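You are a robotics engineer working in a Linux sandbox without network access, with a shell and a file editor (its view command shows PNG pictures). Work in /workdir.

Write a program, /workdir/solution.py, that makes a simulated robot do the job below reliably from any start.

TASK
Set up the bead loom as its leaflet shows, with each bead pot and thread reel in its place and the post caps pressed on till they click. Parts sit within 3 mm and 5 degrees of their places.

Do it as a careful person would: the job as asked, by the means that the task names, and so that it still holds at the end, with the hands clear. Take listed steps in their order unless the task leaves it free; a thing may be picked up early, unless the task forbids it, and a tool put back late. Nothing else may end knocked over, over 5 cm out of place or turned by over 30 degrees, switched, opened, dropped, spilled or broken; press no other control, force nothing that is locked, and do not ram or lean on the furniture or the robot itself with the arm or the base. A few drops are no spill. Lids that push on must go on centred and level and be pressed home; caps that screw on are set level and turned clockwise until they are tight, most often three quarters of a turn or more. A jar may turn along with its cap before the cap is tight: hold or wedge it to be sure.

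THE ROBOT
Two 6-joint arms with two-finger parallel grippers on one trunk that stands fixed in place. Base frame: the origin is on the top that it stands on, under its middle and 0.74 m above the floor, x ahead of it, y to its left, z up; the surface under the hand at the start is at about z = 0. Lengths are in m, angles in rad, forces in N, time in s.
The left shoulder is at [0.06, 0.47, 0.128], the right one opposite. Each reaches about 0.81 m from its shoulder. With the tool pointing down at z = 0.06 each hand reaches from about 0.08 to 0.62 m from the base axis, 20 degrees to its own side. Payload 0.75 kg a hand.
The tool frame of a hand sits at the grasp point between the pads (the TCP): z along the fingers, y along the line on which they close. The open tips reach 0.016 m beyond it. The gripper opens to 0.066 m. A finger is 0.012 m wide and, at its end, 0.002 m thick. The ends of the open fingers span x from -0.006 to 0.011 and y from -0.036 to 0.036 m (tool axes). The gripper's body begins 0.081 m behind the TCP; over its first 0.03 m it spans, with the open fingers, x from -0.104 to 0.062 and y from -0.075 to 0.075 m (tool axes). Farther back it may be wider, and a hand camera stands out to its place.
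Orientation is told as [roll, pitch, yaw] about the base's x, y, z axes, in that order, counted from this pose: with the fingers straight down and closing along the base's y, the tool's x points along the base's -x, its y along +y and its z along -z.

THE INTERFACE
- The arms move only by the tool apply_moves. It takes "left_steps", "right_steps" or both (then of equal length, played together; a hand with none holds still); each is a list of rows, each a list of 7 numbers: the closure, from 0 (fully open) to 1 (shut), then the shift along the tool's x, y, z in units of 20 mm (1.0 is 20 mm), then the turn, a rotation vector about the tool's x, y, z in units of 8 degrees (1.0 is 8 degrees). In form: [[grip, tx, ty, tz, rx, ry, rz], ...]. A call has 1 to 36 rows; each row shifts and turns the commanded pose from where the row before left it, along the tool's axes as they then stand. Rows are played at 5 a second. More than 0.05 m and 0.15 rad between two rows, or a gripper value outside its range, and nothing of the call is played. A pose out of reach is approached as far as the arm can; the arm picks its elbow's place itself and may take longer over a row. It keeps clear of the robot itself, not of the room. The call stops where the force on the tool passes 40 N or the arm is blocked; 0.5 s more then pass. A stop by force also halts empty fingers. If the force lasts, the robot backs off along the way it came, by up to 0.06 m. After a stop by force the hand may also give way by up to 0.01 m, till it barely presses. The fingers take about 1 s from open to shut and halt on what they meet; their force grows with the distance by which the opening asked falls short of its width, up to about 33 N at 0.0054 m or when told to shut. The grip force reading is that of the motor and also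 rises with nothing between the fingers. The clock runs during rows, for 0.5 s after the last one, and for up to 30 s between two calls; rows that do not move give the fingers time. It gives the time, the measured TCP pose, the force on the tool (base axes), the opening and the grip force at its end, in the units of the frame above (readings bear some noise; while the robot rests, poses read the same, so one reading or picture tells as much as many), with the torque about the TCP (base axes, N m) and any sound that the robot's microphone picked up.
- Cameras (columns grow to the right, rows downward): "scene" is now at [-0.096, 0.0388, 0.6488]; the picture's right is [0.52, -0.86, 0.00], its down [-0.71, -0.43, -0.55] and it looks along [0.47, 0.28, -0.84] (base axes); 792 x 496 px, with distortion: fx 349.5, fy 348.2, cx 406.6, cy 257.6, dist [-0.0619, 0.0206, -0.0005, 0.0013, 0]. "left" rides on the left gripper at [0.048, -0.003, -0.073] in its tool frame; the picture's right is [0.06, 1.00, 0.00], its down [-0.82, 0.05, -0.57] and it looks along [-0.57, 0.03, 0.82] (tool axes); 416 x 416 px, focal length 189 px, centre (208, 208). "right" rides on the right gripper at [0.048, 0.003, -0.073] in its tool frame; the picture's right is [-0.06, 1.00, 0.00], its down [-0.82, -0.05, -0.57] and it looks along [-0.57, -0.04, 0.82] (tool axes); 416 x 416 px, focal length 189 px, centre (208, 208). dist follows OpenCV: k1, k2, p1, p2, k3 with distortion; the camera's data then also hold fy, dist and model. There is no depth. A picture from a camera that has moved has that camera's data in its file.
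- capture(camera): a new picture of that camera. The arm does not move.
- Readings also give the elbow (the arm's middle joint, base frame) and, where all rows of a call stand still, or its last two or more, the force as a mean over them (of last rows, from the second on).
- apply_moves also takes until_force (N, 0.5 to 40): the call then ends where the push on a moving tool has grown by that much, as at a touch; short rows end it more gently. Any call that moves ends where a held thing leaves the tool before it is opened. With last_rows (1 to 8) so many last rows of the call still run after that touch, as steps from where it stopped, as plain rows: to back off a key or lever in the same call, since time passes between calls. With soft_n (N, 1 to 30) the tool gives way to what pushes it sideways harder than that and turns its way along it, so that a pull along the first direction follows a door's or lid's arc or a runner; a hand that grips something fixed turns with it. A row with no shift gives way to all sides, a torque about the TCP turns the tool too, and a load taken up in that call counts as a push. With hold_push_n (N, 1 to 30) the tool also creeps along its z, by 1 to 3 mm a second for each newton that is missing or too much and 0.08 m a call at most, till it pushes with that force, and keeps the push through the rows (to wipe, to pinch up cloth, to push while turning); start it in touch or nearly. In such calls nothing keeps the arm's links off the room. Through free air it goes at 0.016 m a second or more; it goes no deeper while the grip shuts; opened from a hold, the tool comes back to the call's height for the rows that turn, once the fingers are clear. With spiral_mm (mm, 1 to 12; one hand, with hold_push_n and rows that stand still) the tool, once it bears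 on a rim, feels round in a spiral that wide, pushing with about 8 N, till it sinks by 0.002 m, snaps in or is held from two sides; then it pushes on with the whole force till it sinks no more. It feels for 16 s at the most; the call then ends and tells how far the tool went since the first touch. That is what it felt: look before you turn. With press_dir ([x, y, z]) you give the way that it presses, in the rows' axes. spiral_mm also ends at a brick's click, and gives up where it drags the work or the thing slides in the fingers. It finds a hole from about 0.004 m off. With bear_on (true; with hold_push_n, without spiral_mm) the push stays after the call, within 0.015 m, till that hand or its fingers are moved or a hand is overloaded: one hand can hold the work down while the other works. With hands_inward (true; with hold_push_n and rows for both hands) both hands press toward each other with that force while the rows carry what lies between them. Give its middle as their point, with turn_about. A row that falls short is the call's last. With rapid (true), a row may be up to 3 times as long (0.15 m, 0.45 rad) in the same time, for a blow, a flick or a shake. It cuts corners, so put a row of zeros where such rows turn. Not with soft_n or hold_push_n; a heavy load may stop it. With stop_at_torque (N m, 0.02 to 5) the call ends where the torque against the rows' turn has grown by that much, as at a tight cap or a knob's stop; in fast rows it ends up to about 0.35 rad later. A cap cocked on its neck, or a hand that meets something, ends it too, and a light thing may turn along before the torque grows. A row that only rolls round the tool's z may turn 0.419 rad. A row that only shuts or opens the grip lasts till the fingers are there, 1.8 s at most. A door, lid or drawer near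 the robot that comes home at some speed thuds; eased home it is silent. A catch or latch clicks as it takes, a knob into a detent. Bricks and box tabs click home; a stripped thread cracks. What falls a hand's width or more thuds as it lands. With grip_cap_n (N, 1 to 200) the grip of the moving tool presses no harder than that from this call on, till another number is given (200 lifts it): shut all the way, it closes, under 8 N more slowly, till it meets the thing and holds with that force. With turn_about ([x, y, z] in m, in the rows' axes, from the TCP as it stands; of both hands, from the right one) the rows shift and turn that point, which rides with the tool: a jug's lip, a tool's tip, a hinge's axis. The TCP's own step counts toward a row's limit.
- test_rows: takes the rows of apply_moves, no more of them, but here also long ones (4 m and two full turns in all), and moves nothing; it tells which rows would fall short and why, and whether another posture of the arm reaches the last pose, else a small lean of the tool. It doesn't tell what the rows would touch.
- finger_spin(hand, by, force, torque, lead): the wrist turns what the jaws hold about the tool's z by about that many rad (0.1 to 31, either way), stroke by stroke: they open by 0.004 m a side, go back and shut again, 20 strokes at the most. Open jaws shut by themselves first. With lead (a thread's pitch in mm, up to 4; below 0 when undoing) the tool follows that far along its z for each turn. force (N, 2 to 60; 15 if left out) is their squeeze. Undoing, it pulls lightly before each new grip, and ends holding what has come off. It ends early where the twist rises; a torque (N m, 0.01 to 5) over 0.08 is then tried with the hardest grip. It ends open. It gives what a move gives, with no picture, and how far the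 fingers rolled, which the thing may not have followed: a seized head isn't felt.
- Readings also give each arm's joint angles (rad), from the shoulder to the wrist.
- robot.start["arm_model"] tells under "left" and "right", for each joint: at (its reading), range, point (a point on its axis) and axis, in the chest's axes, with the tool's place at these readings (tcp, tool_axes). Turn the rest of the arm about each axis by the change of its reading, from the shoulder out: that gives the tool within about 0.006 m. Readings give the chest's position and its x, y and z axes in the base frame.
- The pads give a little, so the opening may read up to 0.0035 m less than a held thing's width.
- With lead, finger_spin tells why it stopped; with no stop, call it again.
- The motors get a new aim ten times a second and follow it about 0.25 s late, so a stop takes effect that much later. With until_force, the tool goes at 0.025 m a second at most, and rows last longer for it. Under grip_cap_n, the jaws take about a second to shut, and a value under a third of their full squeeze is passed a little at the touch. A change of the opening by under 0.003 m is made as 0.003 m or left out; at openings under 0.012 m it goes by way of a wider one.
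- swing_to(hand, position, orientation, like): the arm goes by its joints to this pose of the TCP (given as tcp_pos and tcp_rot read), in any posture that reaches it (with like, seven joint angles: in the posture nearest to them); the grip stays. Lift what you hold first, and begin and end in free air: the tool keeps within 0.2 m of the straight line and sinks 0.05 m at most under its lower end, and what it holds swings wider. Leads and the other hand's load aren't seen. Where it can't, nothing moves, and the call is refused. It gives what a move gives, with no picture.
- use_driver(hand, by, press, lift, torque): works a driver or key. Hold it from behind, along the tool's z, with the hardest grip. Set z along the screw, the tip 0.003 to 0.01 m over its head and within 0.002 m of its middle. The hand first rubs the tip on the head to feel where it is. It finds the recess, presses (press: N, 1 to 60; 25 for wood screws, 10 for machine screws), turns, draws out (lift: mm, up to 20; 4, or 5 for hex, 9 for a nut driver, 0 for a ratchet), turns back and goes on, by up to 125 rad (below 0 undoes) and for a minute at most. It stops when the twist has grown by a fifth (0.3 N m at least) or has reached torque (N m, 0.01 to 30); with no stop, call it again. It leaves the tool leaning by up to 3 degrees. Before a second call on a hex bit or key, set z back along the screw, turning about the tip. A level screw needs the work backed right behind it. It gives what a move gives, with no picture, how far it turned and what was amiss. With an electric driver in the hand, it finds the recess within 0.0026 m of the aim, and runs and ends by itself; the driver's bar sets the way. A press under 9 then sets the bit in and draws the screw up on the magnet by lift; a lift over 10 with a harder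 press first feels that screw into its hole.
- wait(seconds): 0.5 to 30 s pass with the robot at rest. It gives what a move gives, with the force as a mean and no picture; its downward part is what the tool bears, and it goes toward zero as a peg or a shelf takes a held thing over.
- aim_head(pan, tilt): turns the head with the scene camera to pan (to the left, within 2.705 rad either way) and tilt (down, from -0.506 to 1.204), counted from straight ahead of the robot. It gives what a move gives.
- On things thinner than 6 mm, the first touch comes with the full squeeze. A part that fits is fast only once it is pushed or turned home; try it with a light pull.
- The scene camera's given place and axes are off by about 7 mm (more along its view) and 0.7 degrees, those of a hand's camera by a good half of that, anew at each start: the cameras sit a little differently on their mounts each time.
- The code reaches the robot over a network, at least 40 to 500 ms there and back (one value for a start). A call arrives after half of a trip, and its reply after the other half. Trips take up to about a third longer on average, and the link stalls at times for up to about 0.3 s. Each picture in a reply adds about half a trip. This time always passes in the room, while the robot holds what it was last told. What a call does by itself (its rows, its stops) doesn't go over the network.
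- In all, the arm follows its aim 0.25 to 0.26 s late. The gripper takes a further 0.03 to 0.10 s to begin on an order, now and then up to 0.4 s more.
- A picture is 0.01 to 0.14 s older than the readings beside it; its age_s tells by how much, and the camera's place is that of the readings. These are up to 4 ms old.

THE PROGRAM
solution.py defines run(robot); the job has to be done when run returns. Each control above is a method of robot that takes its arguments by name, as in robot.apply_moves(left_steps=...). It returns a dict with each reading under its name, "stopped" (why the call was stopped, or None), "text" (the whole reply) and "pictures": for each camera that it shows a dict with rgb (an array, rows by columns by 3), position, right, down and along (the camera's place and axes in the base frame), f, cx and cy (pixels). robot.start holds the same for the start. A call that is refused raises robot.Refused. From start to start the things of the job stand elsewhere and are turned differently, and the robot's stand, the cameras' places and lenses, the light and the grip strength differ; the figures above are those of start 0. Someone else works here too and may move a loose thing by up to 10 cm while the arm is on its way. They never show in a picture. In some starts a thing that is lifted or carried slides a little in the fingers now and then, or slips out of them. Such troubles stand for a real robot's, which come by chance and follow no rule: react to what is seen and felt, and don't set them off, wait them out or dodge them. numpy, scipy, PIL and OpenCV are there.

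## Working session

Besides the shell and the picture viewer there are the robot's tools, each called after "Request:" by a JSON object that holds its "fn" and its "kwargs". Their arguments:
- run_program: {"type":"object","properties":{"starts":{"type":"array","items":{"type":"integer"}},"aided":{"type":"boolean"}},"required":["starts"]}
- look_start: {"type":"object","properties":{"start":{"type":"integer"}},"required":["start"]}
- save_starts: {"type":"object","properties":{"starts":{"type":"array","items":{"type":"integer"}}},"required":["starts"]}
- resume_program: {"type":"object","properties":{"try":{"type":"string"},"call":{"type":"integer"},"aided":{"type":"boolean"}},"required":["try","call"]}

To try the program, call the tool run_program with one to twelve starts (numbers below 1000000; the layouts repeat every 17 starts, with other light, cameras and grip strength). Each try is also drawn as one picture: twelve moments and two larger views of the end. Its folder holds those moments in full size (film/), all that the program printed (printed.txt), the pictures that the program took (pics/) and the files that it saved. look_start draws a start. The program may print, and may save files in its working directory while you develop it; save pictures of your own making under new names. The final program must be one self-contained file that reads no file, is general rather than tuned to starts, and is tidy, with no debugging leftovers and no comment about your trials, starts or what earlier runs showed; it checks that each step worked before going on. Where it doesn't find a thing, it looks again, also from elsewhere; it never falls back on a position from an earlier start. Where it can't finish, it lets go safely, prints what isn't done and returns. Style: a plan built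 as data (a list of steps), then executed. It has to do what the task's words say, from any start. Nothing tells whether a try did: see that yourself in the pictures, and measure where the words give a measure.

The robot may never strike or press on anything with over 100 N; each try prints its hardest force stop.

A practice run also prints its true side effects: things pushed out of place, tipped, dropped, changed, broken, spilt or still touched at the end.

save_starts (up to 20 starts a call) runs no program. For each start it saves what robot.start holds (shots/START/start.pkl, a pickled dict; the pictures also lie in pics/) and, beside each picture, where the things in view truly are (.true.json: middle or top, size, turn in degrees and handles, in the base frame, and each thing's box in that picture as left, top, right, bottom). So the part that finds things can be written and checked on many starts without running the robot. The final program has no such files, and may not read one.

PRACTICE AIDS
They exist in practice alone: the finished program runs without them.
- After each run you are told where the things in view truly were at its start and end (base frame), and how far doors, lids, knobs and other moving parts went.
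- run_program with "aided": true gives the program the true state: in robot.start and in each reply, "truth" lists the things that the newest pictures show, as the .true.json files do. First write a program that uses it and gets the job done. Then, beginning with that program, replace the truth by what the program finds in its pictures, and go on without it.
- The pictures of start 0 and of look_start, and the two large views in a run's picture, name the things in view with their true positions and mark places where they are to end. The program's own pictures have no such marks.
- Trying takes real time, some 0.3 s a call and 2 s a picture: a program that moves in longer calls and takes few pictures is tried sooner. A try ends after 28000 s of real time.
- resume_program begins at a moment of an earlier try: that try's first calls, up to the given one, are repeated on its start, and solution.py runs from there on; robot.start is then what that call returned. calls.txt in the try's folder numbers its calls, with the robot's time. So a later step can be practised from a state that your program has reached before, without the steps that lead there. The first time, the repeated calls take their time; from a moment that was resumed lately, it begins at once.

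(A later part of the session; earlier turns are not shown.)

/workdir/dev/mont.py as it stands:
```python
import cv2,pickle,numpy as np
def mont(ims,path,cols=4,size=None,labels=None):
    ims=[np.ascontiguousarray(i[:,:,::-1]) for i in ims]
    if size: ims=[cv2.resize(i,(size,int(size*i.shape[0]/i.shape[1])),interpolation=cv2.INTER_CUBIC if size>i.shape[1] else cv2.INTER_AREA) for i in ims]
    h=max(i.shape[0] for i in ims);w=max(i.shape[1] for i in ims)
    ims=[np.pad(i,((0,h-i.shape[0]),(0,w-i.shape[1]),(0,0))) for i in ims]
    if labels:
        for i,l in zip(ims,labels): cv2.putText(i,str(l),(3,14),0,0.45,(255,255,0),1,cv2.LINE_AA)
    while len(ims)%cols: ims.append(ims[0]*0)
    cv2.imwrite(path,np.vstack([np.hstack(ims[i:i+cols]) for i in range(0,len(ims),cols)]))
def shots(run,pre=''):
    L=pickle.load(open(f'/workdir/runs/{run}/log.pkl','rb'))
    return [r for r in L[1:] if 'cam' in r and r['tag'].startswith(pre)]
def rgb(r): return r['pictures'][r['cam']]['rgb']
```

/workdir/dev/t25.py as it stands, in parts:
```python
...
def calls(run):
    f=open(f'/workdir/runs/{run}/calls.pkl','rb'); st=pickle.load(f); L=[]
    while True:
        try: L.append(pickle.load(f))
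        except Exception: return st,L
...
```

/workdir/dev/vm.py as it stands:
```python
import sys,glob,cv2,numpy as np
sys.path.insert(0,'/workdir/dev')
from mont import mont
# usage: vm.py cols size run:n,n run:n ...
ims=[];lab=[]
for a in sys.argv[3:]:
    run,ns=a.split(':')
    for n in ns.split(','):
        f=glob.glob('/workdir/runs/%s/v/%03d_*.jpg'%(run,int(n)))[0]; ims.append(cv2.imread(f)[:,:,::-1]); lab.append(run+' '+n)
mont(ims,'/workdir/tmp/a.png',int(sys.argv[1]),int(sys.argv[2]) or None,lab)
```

Request:
{"fn": "run_program", "kwargs": {"starts": [34,35,36,37,38,39,40,41], "aided": true}}

```text
start 34: the program crashed; ended at 1311 s after 683 calls; force stops 0; side effects: loom cap2 is still touched; picture: runs/019_start34/film.png
truly, at the start (base frame, m): loom base middle [0.169, 0.245, 0.024], turned 0.0 degrees; slotted post middle [0.383, 0.522, 0.032], turned -20.0 degrees; slotted post middle [0.257, 0.52, 0.032], turned 60.0 degrees; slotted post middle [0.294, 0.09, 0.032], turned 66.0 degrees; slotted post middle [0.208, 0.453, 0.032], turned -132.0 degrees; warp roller middle [0.126, 0.092, 0.012], turned -93.0 degrees; warp comb middle [0.308, 0.365, 0.03], turned -73.0 degrees; warp roller middle [0.401, 0.105, 0.012], turned -157.0 degrees; warp comb middle [0.317, 0.492, 0.03], turned -167.0 degrees; red bead pot middle [0.436, -0.01, 0.014], turned -68.0 degrees; white bead pot middle [0.398, 0.241, 0.014], turned -177.0 degrees; blue bead pot middle [0.111, -0.014, 0.014], turned 67.0 degrees; black thread reel middle [0.304, -0.164, 0.019], turned 146.0 degrees; yellow thread reel middle [0.527, 0.388, 0.019], turned -54.0 degrees; post cap middle [0.312, 0.016, 0.008], turned 2.0 degrees; post cap middle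 [0.196, -0.027, 0.008], turned -73.0 degrees
truly, at the end (base frame, m): loom base middle [0.23, 0.289, 0.024], turned 29.0 degrees; slotted post middle [0.126, 0.178, 0.051], turned 30.0 degrees; slotted post middle [0.38, 0.32, 0.051], turned 29.0 degrees; slotted post middle [0.081, 0.258, 0.051], turned 30.0 degrees; slotted post middle [0.334, 0.4, 0.051], turned -151.0 degrees; warp roller middle [0.357, 0.36, 0.061], turned -151.0 degrees; warp comb middle [0.319, 0.339, 0.049], turned -151.0 degrees; warp roller middle [0.104, 0.218, 0.061], turned -150.0 degrees; warp comb middle [0.141, 0.239, 0.049], turned -151.0 degrees; red bead pot middle [0.194, 0.24, 0.033], turned -165.0 degrees; white bead pot middle [0.243, 0.266, 0.033], turned -149.0 degrees; blue bead pot middle [0.291, 0.294, 0.033], turned 60.0 degrees; black thread reel middle [0.182, 0.304, 0.038], turned 103.0 degrees; yellow thread reel middle [0.243, 0.338, 0.038], turned -169.0 degrees; post cap middle [0.126, 0.178, 0.083], turned -150.0 degrees; post cap middle [0.38, 0.32, 0.083], turned -151.0 degrees
ting go: no way was found to bring the cap to its place
letting go: no way was found to bring the cap to its place
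letting go: no way was found to bring the cap to its place
letting go: no way was found to bring the cap to its place
letting go: no way was found to bring the cap to its place
letting go: no way was found to bring the cap to its place
cap at 145, 46 mm: no way was found to bring the cap to its place
cap at 145, 46 mm: no way was found to bring the cap to its place
cap at 145, 46 mm: no way was found to bring the cap to its place
cap at 145, 46 mm: no way was found to bring the cap to its place
cap at 145, 46 mm: no way was found to bring the cap to its place
cap at 145, 46 mm: no way was found to bring the cap to its place
letting go: no way was found to bring the cap to its place
letting go: no way was found to bring the cap to its place
letting go: no way was found to bring the cap to its place
letting go: no way was found to bring the cap to its place
letting go: no way was found to bring the cap to its place
letting go: no way was found to bring the cap to its place
Traceback (most recent call last):
  File "solution.py", line 2164, in run
    job.persist("letting go", job.empty_hands, lambda: not job.active)
    ~~~~~~~~~~~^^^^^^^^^^^^^^^^^^^^^^^^^^^^^^^^^^^^^^^^^^^^^^^^^^^^^^^
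  File "solution.py", line 2110, in persist
    action()
    ~~~~~~^^
  File "solution.py", line 2136, in empty_hands
    self.advance(self.planner.step_for(self.bench.load.kind))
    ~~~~~~~~~~~~^^^^^^^^^^^^^^^^^^^^^^^^^^^^^^^^^^^^^^^^^^^^^
  File "solution.py", line 2095, in advance
    action()
    ~~~~~~^^
  File "solution.py", line 2077, in <lambda>
    return move.put, lambda: self.stand_on_table(move.put) if move.rest else self.insert(move.put, step)
                             ~~~~~~~~~~~~~~~~~~~^^^^^^^^^^
  File "solution.py", line 1982, in stand_on_table
    self.let_go(arm)
    ~~~~~~~~~~~^^^^^
  File "solution.py", line 1942, in let_go
    arm.grip(self.bench.obstacles().widest_opening(arm.pose, arm.width))
             ~~~~~~~~~~~~~~~~~~~~~~~~~~~~~~~~~~~~~^^^^^^^^^^^^^^^^^^^^^
  File "solution.py", line 1076, in widest_opening
    return max(np.arange(WIDEST, width + 0.007, -0.003), key=room)
ValueError: max() iterable argument is empty

start 35: the program ran to its end; ended at 1027 s after 554 calls; force stops 0; side effects: none; picture: runs/019_start35/film.png
truly, at the start (base frame, m): loom base middle [0.283, 0.154, 0.024], turned -87.0 degrees; slotted post middle [0.095, 0.113, 0.032], turned -53.0 degrees; slotted post middle [0.446, 0.441, 0.032], turned -76.0 degrees; slotted post middle [0.162, 0.311, 0.032], turned 126.0 degrees; slotted post middle [0.106, 0.187, 0.032], turned 67.0 degrees; warp roller middle [0.213, 0.423, 0.012], turned 147.0 degrees; warp comb middle [0.047, 0.309, 0.03], turned 22.0 degrees; warp roller middle [0.428, 0.198, 0.012], turned -14.0 degrees; warp comb middle [0.355, 0.448, 0.03], turned 102.0 degrees; red bead pot middle [0.09, 0.028, 0.014], turned 88.0 degrees; white bead pot middle [0.202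, -0.079, 0.014], turned -126.0 degrees; blue bead pot middle [0.252, -0.197, 0.014], turned -71.0 degrees; black thread reel middle [0.499, -0.15, 0.019], turned 144.0 degrees; yellow thread reel middle [0.332, -0.071, 0.019], turned -176.0 degrees; post cap middle [0.405, -0.053, 0.008], turned 24.0 degrees; post cap middle [0.418, -0.11, 0.008], turned 80.0 degrees
truly, at the end (base frame, m): loom base middle [0.282, 0.155, 0.024], turned -87.0 degrees; slotted post middle [0.335, 0.013, 0.051], turned 93.0 degrees; slotted post middle [0.23, 0.298, 0.051], turned -88.0 degrees; slotted post middle [0.243, 0.009, 0.051], turned 93.0 degrees; slotted post middle [0.322, 0.302, 0.051], turned 93.0 degrees; warp roller middle [0.29, 0.011, 0.061], turned -87.0 degrees; warp comb middle [0.287, 0.053, 0.049], turned 93.0 degrees; warp roller middle [0.276, 0.3, 0.061], turned 92.0 degrees; warp comb middle [0.278, 0.257, 0.049], turned 92.0 degrees; red bead pot middle [0.255, 0.21, 0.033], turned 72.0 degrees; white bead pot middle [0.256, 0.154, 0.033], turned -52.0 degrees; blue bead pot middle [0.259, 0.099, 0.033], turned 165.0 degrees; black thread reel middle [0.317, 0.192, 0.038], turned 76.0 degrees; yellow thread reel middle [0.32, 0.122, 0.038], turned -156.0 degrees; post cap middle [0.322, 0.302, 0.084], turned -87.0 degrees; post cap middle [0.243, 0.009, 0.083], turned 93.0 degrees
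The loom is set up.

start 36: the program ran to its end; ended at 1252 s after 609 calls; force stops 0; side effects: loom cap2 is still touched; picture: runs/019_start36/film.png
truly, at the start (base frame, m): loom base middle [0.264, 0.112, 0.024], turned -83.0 degrees; slotted post middle [0.276, 0.323, 0.032], turned -76.0 degrees; slotted post middle [0.13, 0.213, 0.032], turned -144.0 degrees; slotted post middle [0.439, 0.26, 0.032], turned -41.0 degrees; slotted post middle [0.092, 0.037, 0.032], turned -18.0 degrees; warp roller middle [0.391, 0.21, 0.012], turned -3.0 degrees; warp comb middle [0.439, 0.332, 0.03], turned -100.0 degrees; warp roller middle [0.382, -0.033, 0.012], turned 2.0 degrees; warp comb middle [0.042, 0.311, 0.03], turned -174.0 degrees; red bead pot middle [0.297, -0.107, 0.014], turned 33.0 degrees; white bead pot middle [0.439, -0.067, 0.014], turned 97.0 degrees; blue bead pot middle [0.109, -0.184, 0.014], turned -4.0 degrees; black thread reel middle [0.412, -0.147, 0.019], turned 46.0 degrees; yellow thread reel middle [0.443, 0.05, 0.019], turned 78.0 degrees; post cap middle [0.187, -0.155, 0.008], turned -175.0 degrees; post cap middle [0.203, -0.208, 0.008], turned 68.0 degrees
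truly, at the end (base frame, m): loom base middle [0.267, 0.114, 0.024], turned -83.0 degrees; slotted post middle [0.239, -0.036, 0.051], turned 97.0 degrees; slotted post middle [0.204, 0.252, 0.051], turned 97.0 degrees; slotted post middle [0.295, 0.263, 0.051], turned 97.0 degrees; slotted post middle [0.33, -0.025, 0.051], turned -83.0 degrees; warp roller middle [0.251, 0.258, 0.061], turned 97.0 degrees; warp comb middle [0.255, 0.215, 0.049], turned -83.0 degrees; warp roller middle [0.284, -0.031, 0.061], turned -83.0 degrees; warp comb middle [0.279, 0.012, 0.049], turned -83.0 degrees; red bead pot middle [0.234, 0.167, 0.033], turned -122.0 degrees; white bead pot middle [0.241, 0.111, 0.033], turned 157.0 degrees; blue bead pot middle [0.248, 0.055, 0.033], turned -52.0 degrees; black thread reel middle [0.299, 0.153, 0.038], turned 80.0 degrees; yellow thread reel middle [0.307, 0.083, 0.038], turned 67.0 degrees; post cap middle [0.187, -0.155, 0.008], turned -175.0 degrees; post cap middle [0.203, 0.252, 0.084], turned -83.0 degrees
 its place
cap at 145, -46 mm: no way was found to bring the cap to its place
cap at 145, -46 mm: no way was found to bring the cap to its place
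cap at 145, -46 mm: no way was found to bring the cap to its place
letting go: no way was found to bring the cap to its place
letting go: no way was found to bring the cap to its place
letting go: no way was found to bring the cap to its place
letting go: no way was found to bring the cap to its place
letting go: no way was found to bring the cap to its place
letting go: no way was found to bring the cap to its place
cap at -145, 46 mm: no way was found to bring the cap to its place
cap at -145, 46 mm: no way was found to bring the cap to its place
cap at -145, 46 mm: no way was found to bring the cap to its place
cap at -145, 46 mm: no way was found to bring the cap to its place
cap at -145, 46 mm: no way was found to bring the cap to its place
cap at -145, 46 mm: no way was found to bring the cap to its place
letting go: no way was found to bring the cap to its place
letting go: no way was found to bring the cap to its place
letting go: no way was found to bring the cap to its place
letting go: no way was found to bring the cap to its place
letting go: no way was found to bring the cap to its place
letting go: no way was found to bring the cap to its place
cap at 145, -46 mm: no way was found to bring the cap to its place
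cap at 145, -46 mm: no way was found to bring the cap to its place
cap at 145, -46 mm: no way was found to bring the cap to its place
cap at 145, -46 mm: no way was found to bring the cap to its place
cap at 145, -46 mm: no way was found to bring the cap to its place
cap at 145, -46 mm: no way was found to bring the cap to its place
letting go: no way was found to bring the cap to its place
letting go: no way was found to bring the cap to its place
letting go: no way was found to bring the cap to its place
letting go: no way was found to bring the cap to its place
letting go: no way was found to bring the cap to its place
letting go: no way was found to bring the cap to its place
letting go: no way was found to bring the cap to its place
letting go: no way was found to bring the cap to its place
letting go: no way was found to bring the cap to its place
letting go: no way was found to bring the cap to its place
letting go: no way was found to bring the cap to its place
letting go: no way was found to bring the cap to its place
Not done: cap at -145, 46 mm; cap at 145, -46 mm; cap at 145, 46 mm

start 37: the program ran to its end; ended at 1306 s after 700 calls; force stops 0; side effects: none; picture: runs/019_start37/film.png
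truly, at the start (base frame, m): loom base middle [0.263, 0.211, 0.024], turned -92.0 degrees; slotted post middle [0.282, 0.492, 0.032], turned 41.0 degrees; slotted post middle [0.37, 0.466, 0.032], turned 2.0 degrees; slotted post middle [0.493, 0.5, 0.032], turned 103.0 degrees; slotted post middle [0.113, 0.201, 0.032], turned 131.0 degrees; warp roller middle [0.387, 0.269, 0.012], turned -3.0 degrees; warp comb middle [0.105, 0.297, 0.03], turned 159.0 degrees; warp roller middle [0.374, 0.077, 0.012], turned -6.0 degrees; warp comb middle [0.441, 0.32, 0.03], turned 11.0 degrees; red bead pot middle [0.211, -0.041, 0.014], turned 34.0 degrees; white bead pot middle [0.375, -0.062, 0.014], turned -3.0 degrees; blue bead pot middle [0.432, -0.076, 0.014], turned 87.0 degrees; black thread reel middle [0.43, 0.131, 0.019], turned -133.0 degrees; yellow thread reel middle [0.374, 0.395, 0.019], turned -70.0 degrees; post cap middle [0.44, 0.06, 0.008], turned 15.0 degrees; post cap middle [0.13, -0.055, 0.008], turned -84.0 degrees
truly, at the end (base frame, m): loom base middle [0.263, 0.211, 0.024], turned -92.0 degrees; slotted post middle [0.314, 0.354, 0.051], turned -92.0 degrees; slotted post middle [0.222, 0.357, 0.051], turned -92.0 degrees; slotted post middle [0.212, 0.068, 0.051], turned -93.0 degrees; slotted post middle [0.304, 0.064, 0.051], turned -92.0 degrees; warp roller middle [0.269, 0.356, 0.061], turned 88.0 degrees; warp comb middle [0.259, 0.109, 0.049], turned -92.0 degrees; warp roller middle [0.259, 0.066, 0.061], turned -92.0 degrees; warp comb middle [0.267, 0.313, 0.049], turned 88.0 degrees; red bead pot middle [0.24, -0.119, 0.014], turned 13.0 degrees; white bead pot middle [0.238, 0.212, 0.033], turned -4.0 degrees; blue bead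 pot middle [0.235, 0.155, 0.033], turned 31.0 degrees; black thread reel middle [0.3, 0.244, 0.038], turned -117.0 degrees; yellow thread reel middle [0.297, 0.175, 0.038], turned -126.0 degrees; post cap middle [0.222, 0.357, 0.083], turned 88.0 degrees; post cap middle [0.304, 0.064, 0.083], turned -92.0 degrees
red pot at -56, -26 mm: the left arm stopped: stopped in row 7 (left hand): the held thing left the tool; the commanded pose is now the measured one
red pot at -56, -26 mm: no red pot is in sight
red pot at -56, -26 mm: no red pot is in sight
red pot at -56, -26 mm: no red pot is in sight
red pot at -56, -26 mm: no red pot is in sight
red pot at -56, -26 mm: no red pot is in sight
red pot at -56, -26 mm: no red pot is in sight
red pot at -56, -26 mm: no red pot is in sight
red pot at -56, -26 mm: no red pot is in sight
red pot at -56, -26 mm: no red pot is in sight
red pot at -56, -26 mm: no red pot is in sight
red pot at -56, -26 mm: no red pot is in sight
Not done: red pot at -56, -26 mm

start 38: the program ran to its end; ended at 905 s after 556 calls; force stops 0; side effects: none; picture: runs/019_start38/film.png
truly, at the start (base frame, m): loom base middle [0.258, 0.096, 0.024], turned -87.0 degrees; slotted post middle [0.456, 0.058, 0.032], turned -163.0 degrees; slotted post middle [0.081, 0.136, 0.032], turned -5.0 degrees; slotted post middle [0.413, 0.162, 0.032], turned -74.0 degrees; slotted post middle [0.149, 0.292, 0.032], turned -169.0 degrees; warp roller middle [0.431, 0.398, 0.012], turned -6.0 degrees; warp comb middle [0.05, 0.263, 0.03], turned 4.0 degrees; warp roller middle [0.553, -0.226, 0.012], turned 163.0 degrees; warp comb middle [0.322, 0.371, 0.03], turned 163.0 degrees; red bead pot middle [0.207, -0.241, 0.014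], turned -91.0 degrees; white bead pot middle [0.288, -0.148, 0.014], turned 93.0 degrees; blue bead pot middle [0.385, 0.037, 0.014], turned -90.0 degrees; black thread reel middle [0.435, -0.047, 0.019], turned -3.0 degrees; yellow thread reel middle [0.441, 0.213, 0.019], turned 31.0 degrees; post cap middle [0.436, -0.132, 0.008], turned 87.0 degrees; post cap middle [0.107, -0.248, 0.008], turned -48.0 degrees
truly, at the end (base frame, m): loom base middle [0.26, 0.096, 0.024], turned -87.0 degrees; slotted post middle [0.299, 0.243, 0.051], turned -87.0 degrees; slotted post middle [0.221, -0.05, 0.051], turned 93.0 degrees; slotted post middle [0.208, 0.239, 0.051], turned -87.0 degrees; slotted post middle [0.313, -0.046, 0.051], turned -87.0 degrees; warp roller middle [0.253, 0.241, 0.061], turned 93.0 degrees; warp comb middle [0.264, -0.006, 0.049], turned 93.0 degrees; warp roller middle [0.267, -0.048, 0.061], turned -87.0 degrees; warp comb middle [0.255, 0.198, 0.049], turned 93.0 degrees; red bead pot middle [0.231, 0.152, 0.033], turned 110.0 degrees; white bead pot middle [0.234, 0.095, 0.033], turned -49.0 degrees; blue bead pot middle [0.236, 0.039, 0.033], turned -141.0 degrees; black thread reel middle [0.294, 0.133, 0.038], turned -1.0 degrees; yellow thread reel middle [0.297, 0.063, 0.038], turned 52.0 degrees; post cap middle [0.208, 0.239, 0.083], turned 93.0 degrees; post cap middle [0.221, -0.05, 0.083], turned -87.0 degrees
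The loom is set up.

start 39: the program ran to its end; ended at 921 s after 556 calls; force stops 0; side effects: none; picture: runs/019_start39/film.png
truly, at the start (base frame, m): loom base middle [0.27, 0.082, 0.024], turned -83.0 degrees; slotted post middle [0.377, 0.348, 0.032], turned -46.0 degrees; slotted post middle [0.455, 0.211, 0.032], turned -105.0 degrees; slotted post middle [0.45, 0.35, 0.032], turned 2.0 degrees; slotted post middle [0.311, 0.348, 0.032], turned 122.0 degrees; warp roller middle [0.385, 0.175, 0.012], turned 0.0 degrees; warp comb middle [0.186, 0.414, 0.03], turned 163.0 degrees; warp roller middle [0.385, -0.015, 0.012], turned 0.0 degrees; warp comb middle [0.071, 0.211, 0.03], turned 105.0 degrees; red bead pot middle [0.053, -0.081, 0.014], turned 150.0 degrees; white bead pot middle [0.366, -0.154, 0.014], turned -68.0 degrees; blue bead pot middle [0.436, 0.008, 0.014], turned -103.0 degrees; black thread reel middle [0.449, 0.127, 0.019], turned -74.0 degrees; yellow thread reel middle [0.344, 0.433, 0.019], turned -115.0 degrees; post cap middle [0.189, -0.186, 0.008], turned -24.0 degrees; post cap middle [0.401, -0.231, 0.008], turned 42.0 degrees
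truly, at the end (base frame, m): loom base middle [0.271, 0.084, 0.024], turned -82.0 degrees; slotted post middle [0.207, 0.222, 0.051], turned -82.0 degrees; slotted post middle [0.245, -0.065, 0.051], turned -83.0 degrees; slotted post middle [0.298, 0.234, 0.051], turned -82.0 degrees; slotted post middle [0.336, -0.053, 0.051], turned 98.0 degrees; warp roller middle [0.252, 0.228, 0.061], turned 97.0 degrees; warp comb middle [0.284, -0.017, 0.049], turned -82.0 degrees; warp roller middle [0.292, -0.059, 0.061], turned -82.0 degrees; warp comb middle [0.258, 0.185, 0.049], turned 98.0 degrees; red bead pot middle [0.238, 0.136, 0.033], turned 86.0 degrees; white bead pot middle [0.246, 0.082, 0.033], turned -43.0 degrees; blue bead pot middle [0.253, 0.025, 0.033], turned -149.0 degrees; black thread reel middle [0.303, 0.124, 0.038], turned -48.0 degrees; yellow thread reel middle [0.311, 0.054, 0.038], turned -179.0 degrees; post cap middle [0.245, -0.065, 0.083], turned -83.0 degrees; post cap middle [0.207, 0.222, 0.083], turned 98.0 degrees
The loom is set up.

start 40: the program ran to its end; ended at 853 s after 542 calls; force stops 0; side effects: none; picture: runs/019_start40/film.png
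truly, at the start (base frame, m): loom base middle [0.174, 0.065, 0.024], turned 97.0 degrees; slotted post middle [0.258, 0.272, 0.032], turned -8.0 degrees; slotted post middle [0.32, 0.352, 0.032], turned 24.0 degrees; slotted post middle [0.314, 0.469, 0.032], turned -128.0 degrees; slotted post middle [0.253, 0.329, 0.032], turned 161.0 degrees; warp roller middle [0.422, 0.482, 0.012], turned 118.0 degrees; warp comb middle [0.42, 0.314, 0.03], turned -89.0 degrees; warp roller middle [0.345, 0.009, 0.012], turned 14.0 degrees; warp comb middle [0.301, 0.178, 0.03], turned 178.0 degrees; red bead pot middle [0.199, -0.209, 0.014], turned -179.0 degrees; white bead pot middle [0.378, -0.107, 0.014], turned 162.0 degrees; blue bead pot middle [0.058, -0.185, 0.014], turned 51.0 degrees; black thread reel middle [0.3, -0.166, 0.019], turned 162.0 degrees; yellow thread reel middle [0.391, 0.132, 0.019], turned 60.0 degrees; post cap middle [0.428, 0.059, 0.008], turned 76.0 degrees; post cap middle [0.46, -0.177, 0.008], turned -170.0 degrees
truly, at the end (base frame, m): loom base middle [0.181, 0.064, 0.024], turned 94.0 degrees; slotted post middle [0.217, 0.211, 0.051], turned -86.0 degrees; slotted post middle [0.237, -0.078, 0.051], turned 94.0 degrees; slotted post middle [0.145, -0.084, 0.051], turned -86.0 degrees; slotted post middle [0.125, 0.205, 0.051], turned -86.0 degrees; warp roller middle [0.171, 0.208, 0.061], turned -86.0 degrees; warp comb middle [0.188, -0.038, 0.049], turned -86.0 degrees; warp roller middle [0.191, -0.081, 0.061], turned 94.0 degrees; warp comb middle [0.174, 0.165, 0.049], turned -86.0 degrees; red bead pot middle [0.211, 0.01, 0.033], turned 94.0 degrees; white bead pot middle [0.207, 0.065, 0.033], turned -123.0 degrees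; blue bead pot middle [0.203, 0.121, 0.033], turned 19.0 degrees; black thread reel middle [0.148, 0.026, 0.038], turned 93.0 degrees; yellow thread reel middle [0.142, 0.096, 0.038], turned 154.0 degrees; post cap middle [0.217, 0.211, 0.083], turned -86.0 degrees; post cap middle [0.237, -0.078, 0.083], turned 94.0 degrees
The loom is set up.

start 41: the program ran to its end; ended at 1181 s after 621 calls; force stops 0; side effects: loom cap0 is still touched; picture: runs/019_start41/film.png
truly, at the start (base frame, m): loom base middle [0.27, 0.08, 0.024], turned -90.0 degrees; slotted post middle [0.445, 0.376, 0.032], turned 87.0 degrees; slotted post middle [0.401, 0.111, 0.032], turned 95.0 degrees; slotted post middle [0.191, 0.343, 0.032], turned -64.0 degrees; slotted post middle [0.508, 0.396, 0.032], turned -126.0 degrees; warp roller middle [0.089, 0.138, 0.012], turned -10.0 degrees; warp comb middle [0.435, 0.291, 0.03], turned -35.0 degrees; warp roller middle [0.402, -0.064, 0.012], turned 8.0 degrees; warp comb middle [0.347, 0.375, 0.03], turned -26.0 degrees; red bead pot middle [0.076, -0.116, 0.014], turned -109.0 degrees; white bead pot middle [0.419, 0.053, 0.014], turned 8.0 degrees; blue bead pot middle [0.489, -0.24, 0.014], turned -36.0 degrees; black thread reel middle [0.163, -0.08, 0.019], turned -52.0 degrees; yellow thread reel middle [0.452, 0.18, 0.019], turned -159.0 degrees; post cap middle [0.466, -0.121, 0.008], turned -93.0 degrees; post cap middle [0.462, -0.053, 0.008], turned 26.0 degrees
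truly, at the end (base frame, m): loom base middle [0.269, 0.08, 0.024], turned -90.0 degrees; slotted post middle [0.222, -0.064, 0.051], turned -90.0 degrees; slotted post middle [0.224, 0.225, 0.051], turned 90.0 degrees; slotted post middle [0.315, -0.065, 0.051], turned 90.0 degrees; slotted post middle [0.316, 0.225, 0.051], turned 90.0 degrees; warp roller middle [0.271, 0.225, 0.061], turned 90.0 degrees; warp comb middle [0.27, 0.182, 0.049], turned -90.0 degrees; warp roller middle [0.27, -0.064, 0.061], turned -90.0 degrees; warp comb middle [0.269, -0.022, 0.049], turned 90.0 degrees; red bead pot middle [0.243, 0.136, 0.033], turned -163.0 degrees; white bead pot middle [0.244, 0.08, 0.033], turned -10.0 degrees; blue bead pot middle [0.243, 0.025, 0.033], turned 0.0 degrees; black thread reel middle [0.305, 0.115, 0.038], turned 38.0 degrees; yellow thread reel middle [0.305, 0.045, 0.038], turned -122.0 degrees; post cap middle [0.261, -0.47, 0.26], turned -91.0 degrees; post cap middle [0.224, 0.225, 0.084], turned -90.0 degrees
 its place
cap at 145, -46 mm: no way was found to bring the cap to its place
cap at 145, -46 mm: no way was found to bring the cap to its place
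cap at 145, -46 mm: no way was found to bring the cap to its place
letting go: no way was found to bring the cap to its place
letting go: no way was found to bring the cap to its place
letting go: no way was found to bring the cap to its place
letting go: no way was found to bring the cap to its place
letting go: no way was found to bring the cap to its place
letting go: no way was found to bring the cap to its place
cap at -145, 46 mm: no way was found to bring the cap to its place
cap at -145, 46 mm: no way was found to bring the cap to its place
cap at -145, 46 mm: no way was found to bring the cap to its place
cap at -145, 46 mm: no way was found to bring the cap to its place
cap at -145, 46 mm: no way was found to bring the cap to its place
cap at -145, 46 mm: no way was found to bring the cap to its place
letting go: no way was found to bring the cap to its place
letting go: no way was found to bring the cap to its place
letting go: no way was found to bring the cap to its place
letting go: no way was found to bring the cap to its place
letting go: no way was found to bring the cap to its place
letting go: no way was found to bring the cap to its place
cap at 145, -46 mm: no way was found to bring the cap to its place
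cap at 145, -46 mm: no way was found to bring the cap to its place
cap at 145, -46 mm: no way was found to bring the cap to its place
cap at 145, -46 mm: no way was found to bring the cap to its place
cap at 145, -46 mm: no way was found to bring the cap to its place
cap at 145, -46 mm: no way was found to bring the cap to its place
letting go: no way was found to bring the cap to its place
letting go: no way was found to bring the cap to its place
letting go: no way was found to bring the cap to its place
letting go: no way was found to bring the cap to its place
letting go: no way was found to bring the cap to its place
letting go: no way was found to bring the cap to its place
letting go: no way was found to bring the cap to its place
letting go: no way was found to bring the cap to its place
letting go: no way was found to bring the cap to its place
letting go: no way was found to bring the cap to its place
letting go: no way was found to bring the cap to its place
letting go: no way was found to bring the cap to its place
Not done: cap at -145, 46 mm; cap at 145, -46 mm; cap at 145, 46 mm
```

```bash
cd /workdir
for s in 34 36 41; do echo "=== $s"; f=runs/019_start$s/log.txt; n=$(grep -n "NO WAY" $f | head -1 | cut -d: -f1); sed -n "$((n-26)),$((n+2))p" $f | grep -v creep | cut -c1-190; done
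```

```text
=== 34
 932 c542 gripped width 33.1 off [-1.6 1.0 -2.0 | -0.1 0.1 0.1]
 934 c543 -- put final cost 0.7
 938 c545 held first 0.62 best 0.70 change [-1.2 -0.0 -0.0 | 0.0 0.6 -0.0]
 938 c545 129_loom seen True [np.float64(0.69)] cap err [4.6 -4.4 -0.8] -0.8; loom err [4.5 -3.0 0.0] -0.3
 942 c548 held first 0.67 best 0.67 change [0.0 -0.1 -0.0 | 0.0 -0.0 -0.0]
 942 c548 130_loom seen True [np.float64(0.68)] cap err [4.9 -6.0 -0.4] -0.3; loom err [4.6 -3.1 0.0] -0.3
 948 c552 at corner [ 0.7 -0.7  0. ] [6.8 -2.1 10.8 | 5.8 19.3 -0.1] cap [0.386, 0.318, 0.095] yaw -149 z [0.08, 0.111]
 952 c553 hooked [0.1 -0.8 1.6 | -0.4 -0.2 -0.2] cap [0.38, 0.32, 0.086] yaw -151 z [0.077, 0.094] [-6.5, 3.1, -0.6]
 955 c555 let go cap [0.379, 0.32, 0.084] yaw -151 z [0.076, 0.092]
 957 c557 131_loom seen True [np.float64(0.69)] loom err [4.2 -2.8 0.0] -0.2
 965 c561 !! apply_moves  {'heard': 'snap'}
 965 c561 pressed 16 [0.3 -0.0 -0.9 | -0.5 -0.9 0.2] [-3.9, 1.0, 16.7] ['snap'] cap [0.38, 0.32, 0.083] yaw -151 z [0.075, 0.091]
 967 c563 == cap at 145, 46 mm   RELAY to [390.0 50.0 8.0] right from [497.7 -131.2 8.0] axis x spot 0 lean -24 roll 0.00 cost 0.5 0.8 3.0 cpu 66
 974 c567 132_spot merit 0.88 support 0.99 moved [1.6 2.6 -0.5 | 0.0 0.0 1.4] cap err [119.3 -448.6 -75.5] -67.3
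 977 c570 133_spot merit 0.83 support 1.00 moved [1.5 -0.4 -2.3 | 0.0 0.0 0.1] cap err [120.7 -449.0 -77.8] -67.2
 984 c574 gripped width 33.1 off [-0.2 1.8 -1.1 | 0.1 -0.1 0.3]
 986 c575 == cap at 145, 46 mm NO WAY [500.5 -125.6 129.8]
 986 c575 SETBACK no way was found to bring the cap to its place
 999 c578 134_survey missing [] leaflets 2 merits  cpu 75
=== 36
 646 c370 093_spot merit 0.70 support 1.00 moved [-1.2 -1.3 -1.1 | 0.0 0.0 -0.8] cap err [4.3 4.2 -1.3] -0.3
 653 c374 gripped width 29.3 off [-0.2 -2.4 0.3 | -0.2 0.3 -0.0]
 655 c375 -- put final cost 3.5
 663 c377 held first 0.37 best 0.79 change [-1.7 -0.0 5.0 | -0.0 1.0 -0.0]
 663 c377 094_loom seen True [np.float64(0.54), np.float64(0.52), np.float64(0.48)] cap err [0.2 1.8 -0.3] -0.2; loom err [1.2 1.0 0.0] -0.0
 667 c380 held first 0.68 best 0.68 change [0.0 -0.0 -0.0 | -0.0 0.0 -0.0]
 667 c380 095_loom seen True [np.float64(0.51), np.float64(0.46), np.float64(0.42)] cap err [1.0 1.6 -0.8] -0.2; loom err [1.2 1.1 0.0] -0.0
 673 c384 at corner [-0.7  0.7  0. ] [5.1 6.9 11.1 | -15.7 12.3 -0.2] cap [0.21, 0.259, 0.094] yaw -81 z [0.079, 0.11]
 677 c385 hooked [-1.0 0.1 0.9 | 0.1 -0.0 0.4] cap [0.203, 0.252, 0.084] yaw -83 z [0.076, 0.092] [1.2, -0.6, 10.4]
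 679 c386 !! apply_moves  {'heard': 'snap'}
 681 c387 let go cap [0.203, 0.252, 0.084] yaw -83 z [0.076, 0.092]
 681 c387 == cap at -145, 46 mm   RELAY to [440.0 25.0 8.0] right from [537.1 -223.1 8.0] axis x spot 0 lean -36 roll 0.00 cost 1.8 2.8 4.3 cpu 73
 706 c390 096_spot merit 0.82 support 1.00 moved [-3.6 -3.2 -0.1 | 0.0 0.0 -0.7] cap err [346.5 -71.3 -0.1] -79.1
 709 c393 097_spot merit 0.80 support 1.00 moved [0.8 0.4 -0.9 | 0.0 0.0 0.1] cap err [347.3 -70.9 -1.0] -78.9
 716 c397 gripped width 33.1 off [1.6 -0.8 -0.1 | 0.1 -0.1 -0.2]
 718 c398 == cap at -145, 46 mm NO WAY [532.3 -227.8 125.9]
 718 c398 SETBACK no way was found to bring the cap to its place
 729 c402 098_survey missing [] leaflets 2 merits cap:0.87 cap:0.80 cpu 79
=== 41
 608 c384 096_spot merit 0.62 support 0.88 moved [-0.9 -0.0 -0.1 | 0.0 0.0 -0.4] cap err [-1.9 4.4 -0.2] 0.9
 614 c388 gripped width 33.1 off [-0.3 -1.7 0.1 | -0.4 0.0 -0.1]
 616 c389 -- put final cost 1.8
 621 c391 held first 0.89 best 0.89 change [-1.1 -0.0 -0.6 | -0.0 0.1 0.0]
 621 c391 097_loom seen True [np.float64(0.63), np.float64(0.62), np.float64(0.57)] cap err [-0.8 3.2 -0.5] 0.7; loom err [-0.6 3.6 0.0] 0.1
 625 c394 held first 0.90 best 0.90 change [-0.1 -0.0 0.1 | 0.0 0.1 -0.0]
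 625 c394 098_loom seen True [np.float64(0.61), np.float64(0.58), np.float64(0.54)] cap err [-2.0 3.5 0.1] 0.5; loom err [-0.5 3.6 0.0] 0.0
 630 c398 at corner [-0.7 -0.7  0. ] [-5.1 5.3 10.0 | -14.3 -14.0 0.2] cap [0.22, 0.231, 0.093] yaw -92 z [0.078, 0.108]
 634 c399 hooked [-0.4 -0.3 1.4 | -0.1 0.5 -0.0] cap [0.224, 0.225, 0.084] yaw -90 z [0.076, 0.092] [6.5, -4.0, 6.6]
 635 c400 !! apply_moves  {'heard': 'snap'}
 637 c401 let go cap [0.224, 0.225, 0.084] yaw -90 z [0.076, 0.092]
 637 c401 == cap at -145, 46 mm   RELAY to [415.0 -25.0 8.0] right from [466.0 -117.0 8.0] axis x spot 0 lean -12 roll 0.00 cost 0.3 0.6 4.1 cpu 65
 662 c405 099_spot merit 0.87 support 0.98 moved [1.6 -0.1 1.5 | 0.0 0.0 -3.0] cap err [1.6 3.9 1.5] 0.0
 664 c408 100_spot merit 0.84 support 0.95 moved [-0.5 -0.5 0.1 | 0.0 0.0 0.0] cap err [1.1 3.4 1.6] 0.1
 670 c412 gripped width 33.1 off [-1.0 -1.5 -3.3 | -0.6 0.2 -0.4]
 672 c413 == cap at -145, 46 mm NO WAY [469.2 -117.8 129.6]
 672 c413 SETBACK no way was found to bring the cap to its place
 682 c416 101_survey missing [] leaflets 2 merits cap:0.89 cap:0.87 cpu 72
```

```bash
cd /workdir && f=runs/019_start37/log.txt; n=$(grep -n "SETBACK" $f | head -1 | cut -d: -f1); sed -n "$((n-14)),$((n+22))p" $f | grep -v creep | cut -c1-200
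```

```text
  41 c19 007_loom seen True [np.float64(0.74)] loom err [1.5 0.9 0.0] 0.2
  47 c22 wall 0.696
  47 c22 008_survey missing ['comb'] leaflets 2 merits pot:0.79 pot:0.77 comb:0.74 reel:0.66 cpu 11
  47 c22     loom err [1.5 0.9 0.0] 0.2; white pot err [3.8 -0.8 0.0] 0.0; cap err [-1.5 176.9 0.0] -43.2; cap err [3.8 0.2 0.0] 1.9
  54 c24 009_survey missing [] leaflets 2 merits pot:0.77 comb:0.74 reel:0.66 comb:0.72 cpu 13
  54 c24     loom err [1.4 1.1 0.0] 0.0; white pot err [3.8 -0.8 0.0] 0.0; cap err [-1.5 176.9 0.0] -43.2; cap err [3.8 0.2 0.0] 1.9
  54 c24 == red pot at -56, -26 mm   final left from [212.6 -41.7 14.0] axis y spot 0 lean 12 roll 0.00 cost 0.8 0.5 0.0 cpu 13
  61 c26 010_spot merit 0.91 support 1.00 moved [0.7 1.9 0.8 | 0.0 0.0 -0.0] red pot err [2.3 1.2 0.8] 0.0
  65 c29 011_spot merit 0.75 support 0.86 moved [-0.5 0.5 -1.7 | 0.0 0.0 0.0] red pot err [1.8 1.8 -0.9] 0.0
  72 c33 gripped width 34.3 off [-1.7 -0.1 -1.3 | 0.1 0.0 -0.2]
  75 c34 !! apply_moves stopped in row 7 (left hand): the held thing left the tool; the commanded pose is now the measured one {}
  75 c34 SETBACK the left arm stopped: stopped in row 7 (left hand): the held thing left the tool; the commanded pose is now the measured one
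  85 c40 wall 0.698
  85 c40 012_survey missing ['red pot', 'comb'] leaflets 2 merits post:0.79 roller:0.79 comb:0.71 reel:0.70 cpu 17
  85 c40     loom err [1.4 1.1 0.0] 0.0; cap err [-1.7 177.4 0.0] -43.7; cap err [3.0 -0.1 0.0] 1.3; cap err [0.6 -0.9 0.0] 1.2
  91 c42 013_survey missing ['red pot'] leaflets 2 merits roller:0.79 comb:0.71 reel:0.70 comb:0.77 cpu 19
  91 c42     loom err [1.4 1.2 0.0] 0.0; cap err [-1.7 177.4 0.0] -43.7; cap err [3.0 -0.1 0.0] 1.3; cap err [0.6 -0.9 0.0] 1.2
  96 c44 014_survey missing ['red pot'] leaflets 2 merits roller:0.79 comb:0.71 reel:0.70 comb:0.77 cpu 19
  96 c44     loom err [1.4 1.2 0.0] -0.0; cap err [-1.7 177.4 0.0] -43.7; cap err [3.0 -0.1 0.0] 1.3; cap err [0.6 -0.9 0.0] 1.2
 103 c46 015_survey missing ['red pot'] leaflets 2 merits roller:0.79 comb:0.71 reel:0.70 comb:0.77 cpu 20
 103 c46     loom err [1.4 1.2 0.0] -0.0; cap err [-1.7 177.4 0.0] -43.7; cap err [3.0 -0.1 0.0] 1.3; cap err [0.6 -0.9 0.0] 1.2
 106 c48 016_survey missing ['red pot'] leaflets 2 merits roller:0.79 comb:0.71 reel:0.70 comb:0.77 cpu 20
 106 c48     loom err [1.4 1.2 0.0] -0.0; cap err [-1.7 177.4 0.0] -43.7; cap err [3.0 -0.1 0.0] 1.3; cap err [0.6 -0.9 0.0] 1.2
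 110 c50 017_survey missing ['red pot'] leaflets 2 merits roller:0.79 comb:0.71 reel:0.70 comb:0.77 cpu 20
 110 c50     loom err [1.4 1.2 0.0] -0.0; cap err [-1.7 177.4 0.0] -43.7; cap err [3.0 -0.1 0.0] 1.3; cap err [0.6 -0.9 0.0] 1.2
 113 c52 018_survey missing ['red pot'] leaflets 2 merits roller:0.79 comb:0.71 reel:0.70 comb:0.77 cpu 20
 113 c52     loom err [1.4 1.2 0.0] -0.0; cap err [-1.7 177.4 0.0] -43.7; cap err [3.0 -0.1 0.0] 1.3; cap err [0.6 -0.9 0.0] 1.2
 118 c55 019_survey missing ['red pot'] leaflets 2 merits roller:0.79 comb:0.71 reel:0.70 comb:0.77 cpu 20
 118 c55     loom err [1.4 1.2 0.0] -0.0; cap err [-1.7 177.4 0.0] -43.7; cap err [3.0 -0.1 0.0] 1.3; cap err [0.6 -0.9 0.0] 1.2
 121 c57 020_survey missing ['red pot'] leaflets 2 merits roller:0.79 comb:0.71 reel:0.70 comb:0.77 cpu 21
 121 c57     loom err [1.4 1.2 0.0] -0.0; cap err [-1.7 177.4 0.0] -43.7; cap err [3.0 -0.1 0.0] 1.3; cap err [0.6 -0.9 0.0] 1.2
 121 c57 SETBACK no red pot is in sight
 129 c61 wall 0.698
 129 c61 021_survey missing ['red pot'] leaflets 2 merits post:0.78 comb:0.71 reel:0.69 comb:0.67 cpu 25
```

```bash
cd /workdir && python3 - <<'EOF'
import pickle
f=open('runs/019_start37/calls.pkl','rb'); st=pickle.load(f); C=[]
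try:
    while True: C.append(pickle.load(f))
except EOFError: pass
for i in range(30,42):
    n,k,r,a=C[i]
    T=[t for t in r.get('truth') or [] if 'red' in t['name']]
    print(i+1,n,r.get('clock'),r.get('left_tcp_pos'),r.get('left_width'),r.get('left_grip_force'),r.get('heard'),T)
print(C[33][2]['text'][:600])
EOF
ls runs/019_start37/v | sed -n 10,22p; python3 dev/vm.py 2 800 019_start37:12,13
```

```text
31 apply_moves 69.3 [0.2176, -0.0384, 0.0336] 0.0661 0.1 None [{'name': 'red bead pot', 'centre': [0.211, -0.041, 0.014], 'size': [0.036, 0.036, 0.028], 'yaw': 34.0, 'tilt': 0, 'foot_top_z': [0.0, 0.028]}]
32 apply_moves 70.7 [0.2149, -0.0389, 0.0258] 0.0661 0.0 None [{'name': 'red bead pot', 'centre': [0.211, -0.041, 0.014], 'size': [0.036, 0.036, 0.028], 'yaw': 34.0, 'tilt': 0, 'foot_top_z': [0.0, 0.028]}]
33 apply_moves 72.5 [0.2138, -0.0394, 0.0252] 0.0343 24.7 None [{'name': 'red bead pot', 'centre': [0.21, -0.04, 0.014], 'size': [0.036, 0.036, 0.028], 'yaw': 34.0, 'tilt': 0, 'foot_top_z': [0.0, 0.028]}]
34 apply_moves 75.4 [0.2147, -0.0401, 0.131] 0.0 18.7 None [{'name': 'red bead pot', 'centre': [0.24, -0.119, 0.014], 'size': [0.036, 0.036, 0.028], 'yaw': 13.0, 'tilt': 180, 'foot_top_z': [0.0, 0.028]}]
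35 apply_moves 76.8 [0.2144, -0.0402, 0.1311] 0.0119 0.1 None [{'name': 'red bead pot', 'centre': [0.24, -0.119, 0.014], 'size': [0.036, 0.036, 0.028], 'yaw': 13.0, 'tilt': 180, 'foot_top_z': [0.0, 0.028]}]
36 apply_moves 77.8 [0.2144, -0.041, 0.1402] 0.0119 0.0 None [{'name': 'red bead pot', 'centre': [0.24, -0.119, 0.014], 'size': [0.036, 0.036, 0.028], 'yaw': 13.0, 'tilt': 180, 'foot_top_z': [0.0, 0.028]}]
37 swing_to 78.9 [0.2148, -0.0409, 0.1376] 0.0119 0.1 None [{'name': 'red bead pot', 'centre': [0.24, -0.119, 0.014], 'size': [0.036, 0.036, 0.028], 'yaw': 13.0, 'tilt': 180, 'foot_top_z': [0.0, 0.028]}]
38 apply_moves 84.0 [0.2725, 0.4689, 0.2713] 0.0119 0.1 None [{'name': 'red bead pot', 'centre': [0.24, -0.119, 0.014], 'size': [0.036, 0.036, 0.028], 'yaw': 13.0, 'tilt': 180, 'foot_top_z': [0.0, 0.028]}]
39 aim_head 85.7 [0.2713, 0.4702, 0.2705] 0.0119 0.0 None [{'name': 'red bead pot', 'centre': [0.24, -0.119, 0.014], 'size': [0.036, 0.036, 0.028], 'yaw': 13.0, 'tilt': 180, 'foot_top_z': [0.0, 0.028]}]
40 capture None None None None None [{'name': 'red bead pot', 'centre': [0.24, -0.119, 0.014], 'size': [0.036, 0.036, 0.028], 'yaw': 13.0, 'tilt': 180, 'foot_top_z': [0.0, 0.028]}]
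41 aim_head 91.9 [0.2703, 0.4703, 0.2701] 0.0119 0.0 None [{'name': 'red bead pot', 'centre': [0.24, -0.119, 0.014], 'size': [0.036, 0.036, 0.028], 'yaw': 13.0, 'tilt': 180, 'foot_top_z': [0.0, 0.028]}]
42 capture None None None None None [{'name': 'red bead pot', 'centre': [0.24, -0.119, 0.014], 'size': [0.036, 0.036, 0.028], 'yaw': 13.0, 'tilt': 180, 'foot_top_z': [0.0, 0.028]}]
clock: 75.4
left_tcp_pos: [0.2147, -0.0401, 0.131]
left_tcp_rot: [0.006, 0.197, 0.269]
left_contact_force: [0.7, -0.2, -1.4]
left_torque: [-0.13, -0.01, 0.02]
left_width: 0.0
left_grip_force: 18.7
left_joint angles: [1.203, 0.688, 0.0, 0.867, 0.197, 1.611, 1.475]
left_elbow: [0.1451, 0.2488, 0.3218]
right_tcp_pos: [0.2688, -0.4721, 0.27]
right_tcp_rot: [-0.019, -0.011, 0.04]
right_contact_force: [-0.4, -1.1, -1.6]
right_torque: [0.05, -0.15, 0.01]
right_width: 0.0661
right_grip_force: 0.0
right_joint angles: [0.009, -0.492, 0.0, 1.899, -0.019, 1.724, -0.037]
right_elbow: [-0.0289, -0.4707, 0.4
005_loom.pkl
006_loom.jpg
006_loom.pkl
007_loom.jpg
007_loom.pkl
008_survey.jpg
008_survey.pkl
009_survey.jpg
009_survey.pkl
010_spot.jpg
010_spot.pkl
011_spot.jpg
011_spot.pkl
```

View /workdir/tmp/a.png

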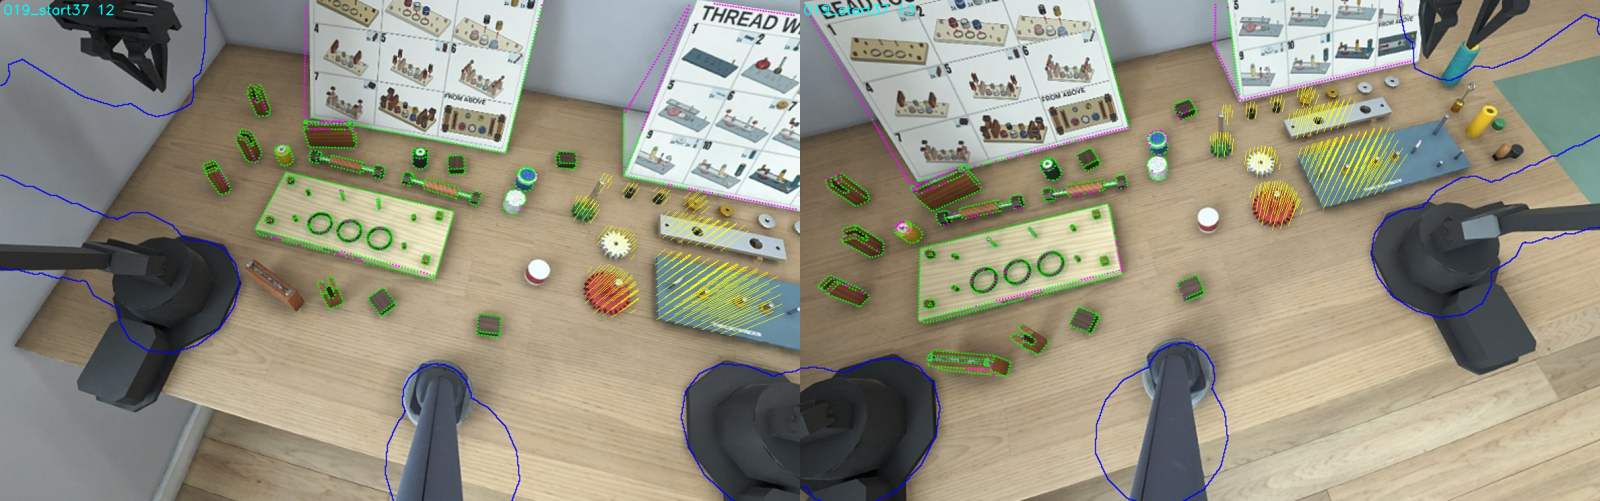

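```bash
cd /workdir && cat > dev/t31.py <<'EOF'
# in-hand jumps of held parts, from truth
import pickle,glob,sys,numpy as np
from scipy.spatial.transform import Rotation as Ro
def calls(d):
    f=open(d+'/calls.pkl','rb'); st=pickle.load(f); C=[]
    try:
        while True: C.append(pickle.load(f))
    except Exception: pass
    return C
for d in sorted(sum([glob.glob('runs/%s*'%g) for g in sys.argv[1:]],[])):
    try: C=calls(d)
    except Exception: continue
    out=[]; picks=0
    for side in('left','right'):
        prev=None; k=0
        for i,(n,kw,r,a) in enumerate(C):
            if side+'_tcp_pos' not in r or not r.get('truth'): continue
            held=r[side+'_grip_force']>10 and r[side+'_width']>0.008
            if not held:
                if prev is not None and 'left the tool' in (r.get('stopped') or ''): out.append('DROP c%d k%d %s'%(i+1,k+1,prev[0]))
                prev=None; k=0; continue
            p=np.array(r[side+'_tcp_pos']); R=Ro.from_euler('xyz',r[side+'_tcp_rot']).as_matrix()
            t=min(r['truth'],key=lambda t:np.linalg.norm(np.array(t['centre'])-p)); rel=R.T@(np.array(t['centre'])-p)
            if np.linalg.norm(rel)>0.05: prev=None; continue
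            if prev is None: picks+=1
            else:
                k+=1; dz=(R@(rel-prev[1]))[2]*1000
                if dz<-2.8 and t['name']==prev[0] and k<=2: out.append('c%d k%d %s %.0f'%(i+1,k,t['name'].split()[-1],dz))
            prev=(t['name'],rel)
    print(d[5:],picks,'; '.join(out))
EOF
python3 dev/t31.py 012 013 015 019
```

```text
012_start12 0 
012_start13 19 c307 k2 post -3
012_start15 0 
012_start2 6 c107 k2 reel -4
012_start9 0 
013_start18 0 
013_start19 18 
013_start20 16 c38 k2 pot -3; c363 k2 cap -5; c398 k2 cap -7
013_start21 10 c185 k2 comb -3
013_start22 6 
013_start23 21 c85 k2 pot -5; c296 k2 post -3
013_start24 2 
013_start25 19 c187 k2 comb -4
015_start10 2 
015_start12 2 
015_start13 2 
015_start15 2 
015_start17 20 c80 k2 pot -3; c154 k2 reel -8; c386 k2 roller -3; c409 k2 cap -7; c607 k2 cap -4
015_start3 2 
015_start4 3 c64 k2 cap -3
015_start9 2 
019_start34 19 c150 k2 reel -11; c382 k2 cap -7
019_start35 20 c180 k1 comb -3; c181 k2 comb -3; c205 k2 comb -3
019_start36 15 c376 k2 cap -5; c110 k2 reel -7; c352 k2 roller -3
019_start37 17 DROP c34 k1 red bead pot; c348 k2 post -3; c372 k1 post -7
019_start38 18 c179 k2 comb -3; c281 k2 post -5
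019_start39 19 c253 k1 post -8
019_start40 20 c82 k2 pot -5
019_start41 16 c251 k2 post -6; c297 k2 post -11
```

```bash
cd /workdir && sed -i 's/ and k<=2: out/ and k>2: out/' dev/t31.py && python3 dev/t31.py 013 015 016 017 018 019 | awk 'NF>2' | cut -c1-200; sed -i 's/ and k>2: out/: out/' dev/t31.py
```

```text
013_start19 18 c279 k11 post -4; c317 k7 post -6; c331 k16 post -7; c338 k20 post -6
013_start20 16 c179 k3 comb -3
013_start23 21 c161 k3 comb -4; c257 k7 post -4; c266 k13 post -6; c275 k19 post -4; c459 k7 cap -4; c468 k13 cap -5; c492 k4 cap -3
015_start15 2 c166 k86 cap -3
016_start15 2 c72 k12 cap -5; c96 k32 cap -7; c127 k58 cap -4; c143 k71 cap -8; c163 k88 cap -8; c190 k110 cap -8; c245 k156 cap -8
016_start9 2 c103 k40 cap -3
017_start15 2 c72 k10 cap -4; c76 k13 cap -7; c96 k30 cap -5; c100 k33 cap -15; c132 k60 cap -7; c144 k70 cap -5; c148 k73 cap -15; c168 k90 cap -11; c192 k110 cap -6; c196 k113 cap -15; c216 k130 cap
018_start13 2 c69 k12 cap -3; c113 k49 cap -3
018_start15 2 c71 k12 cap -3; c75 k15 cap -11; c98 k35 cap -5; c102 k38 cap -11; c138 k69 cap -11; c152 k81 cap -6; c156 k84 cap -11; c179 k104 cap -9; c183 k107 cap -4; c206 k127 cap -5; c210 k130 ca
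019_start34 19 c430 k41 cap -5; c432 k42 cap -4
019_start37 17 DROP c34 k1 red bead pot
```

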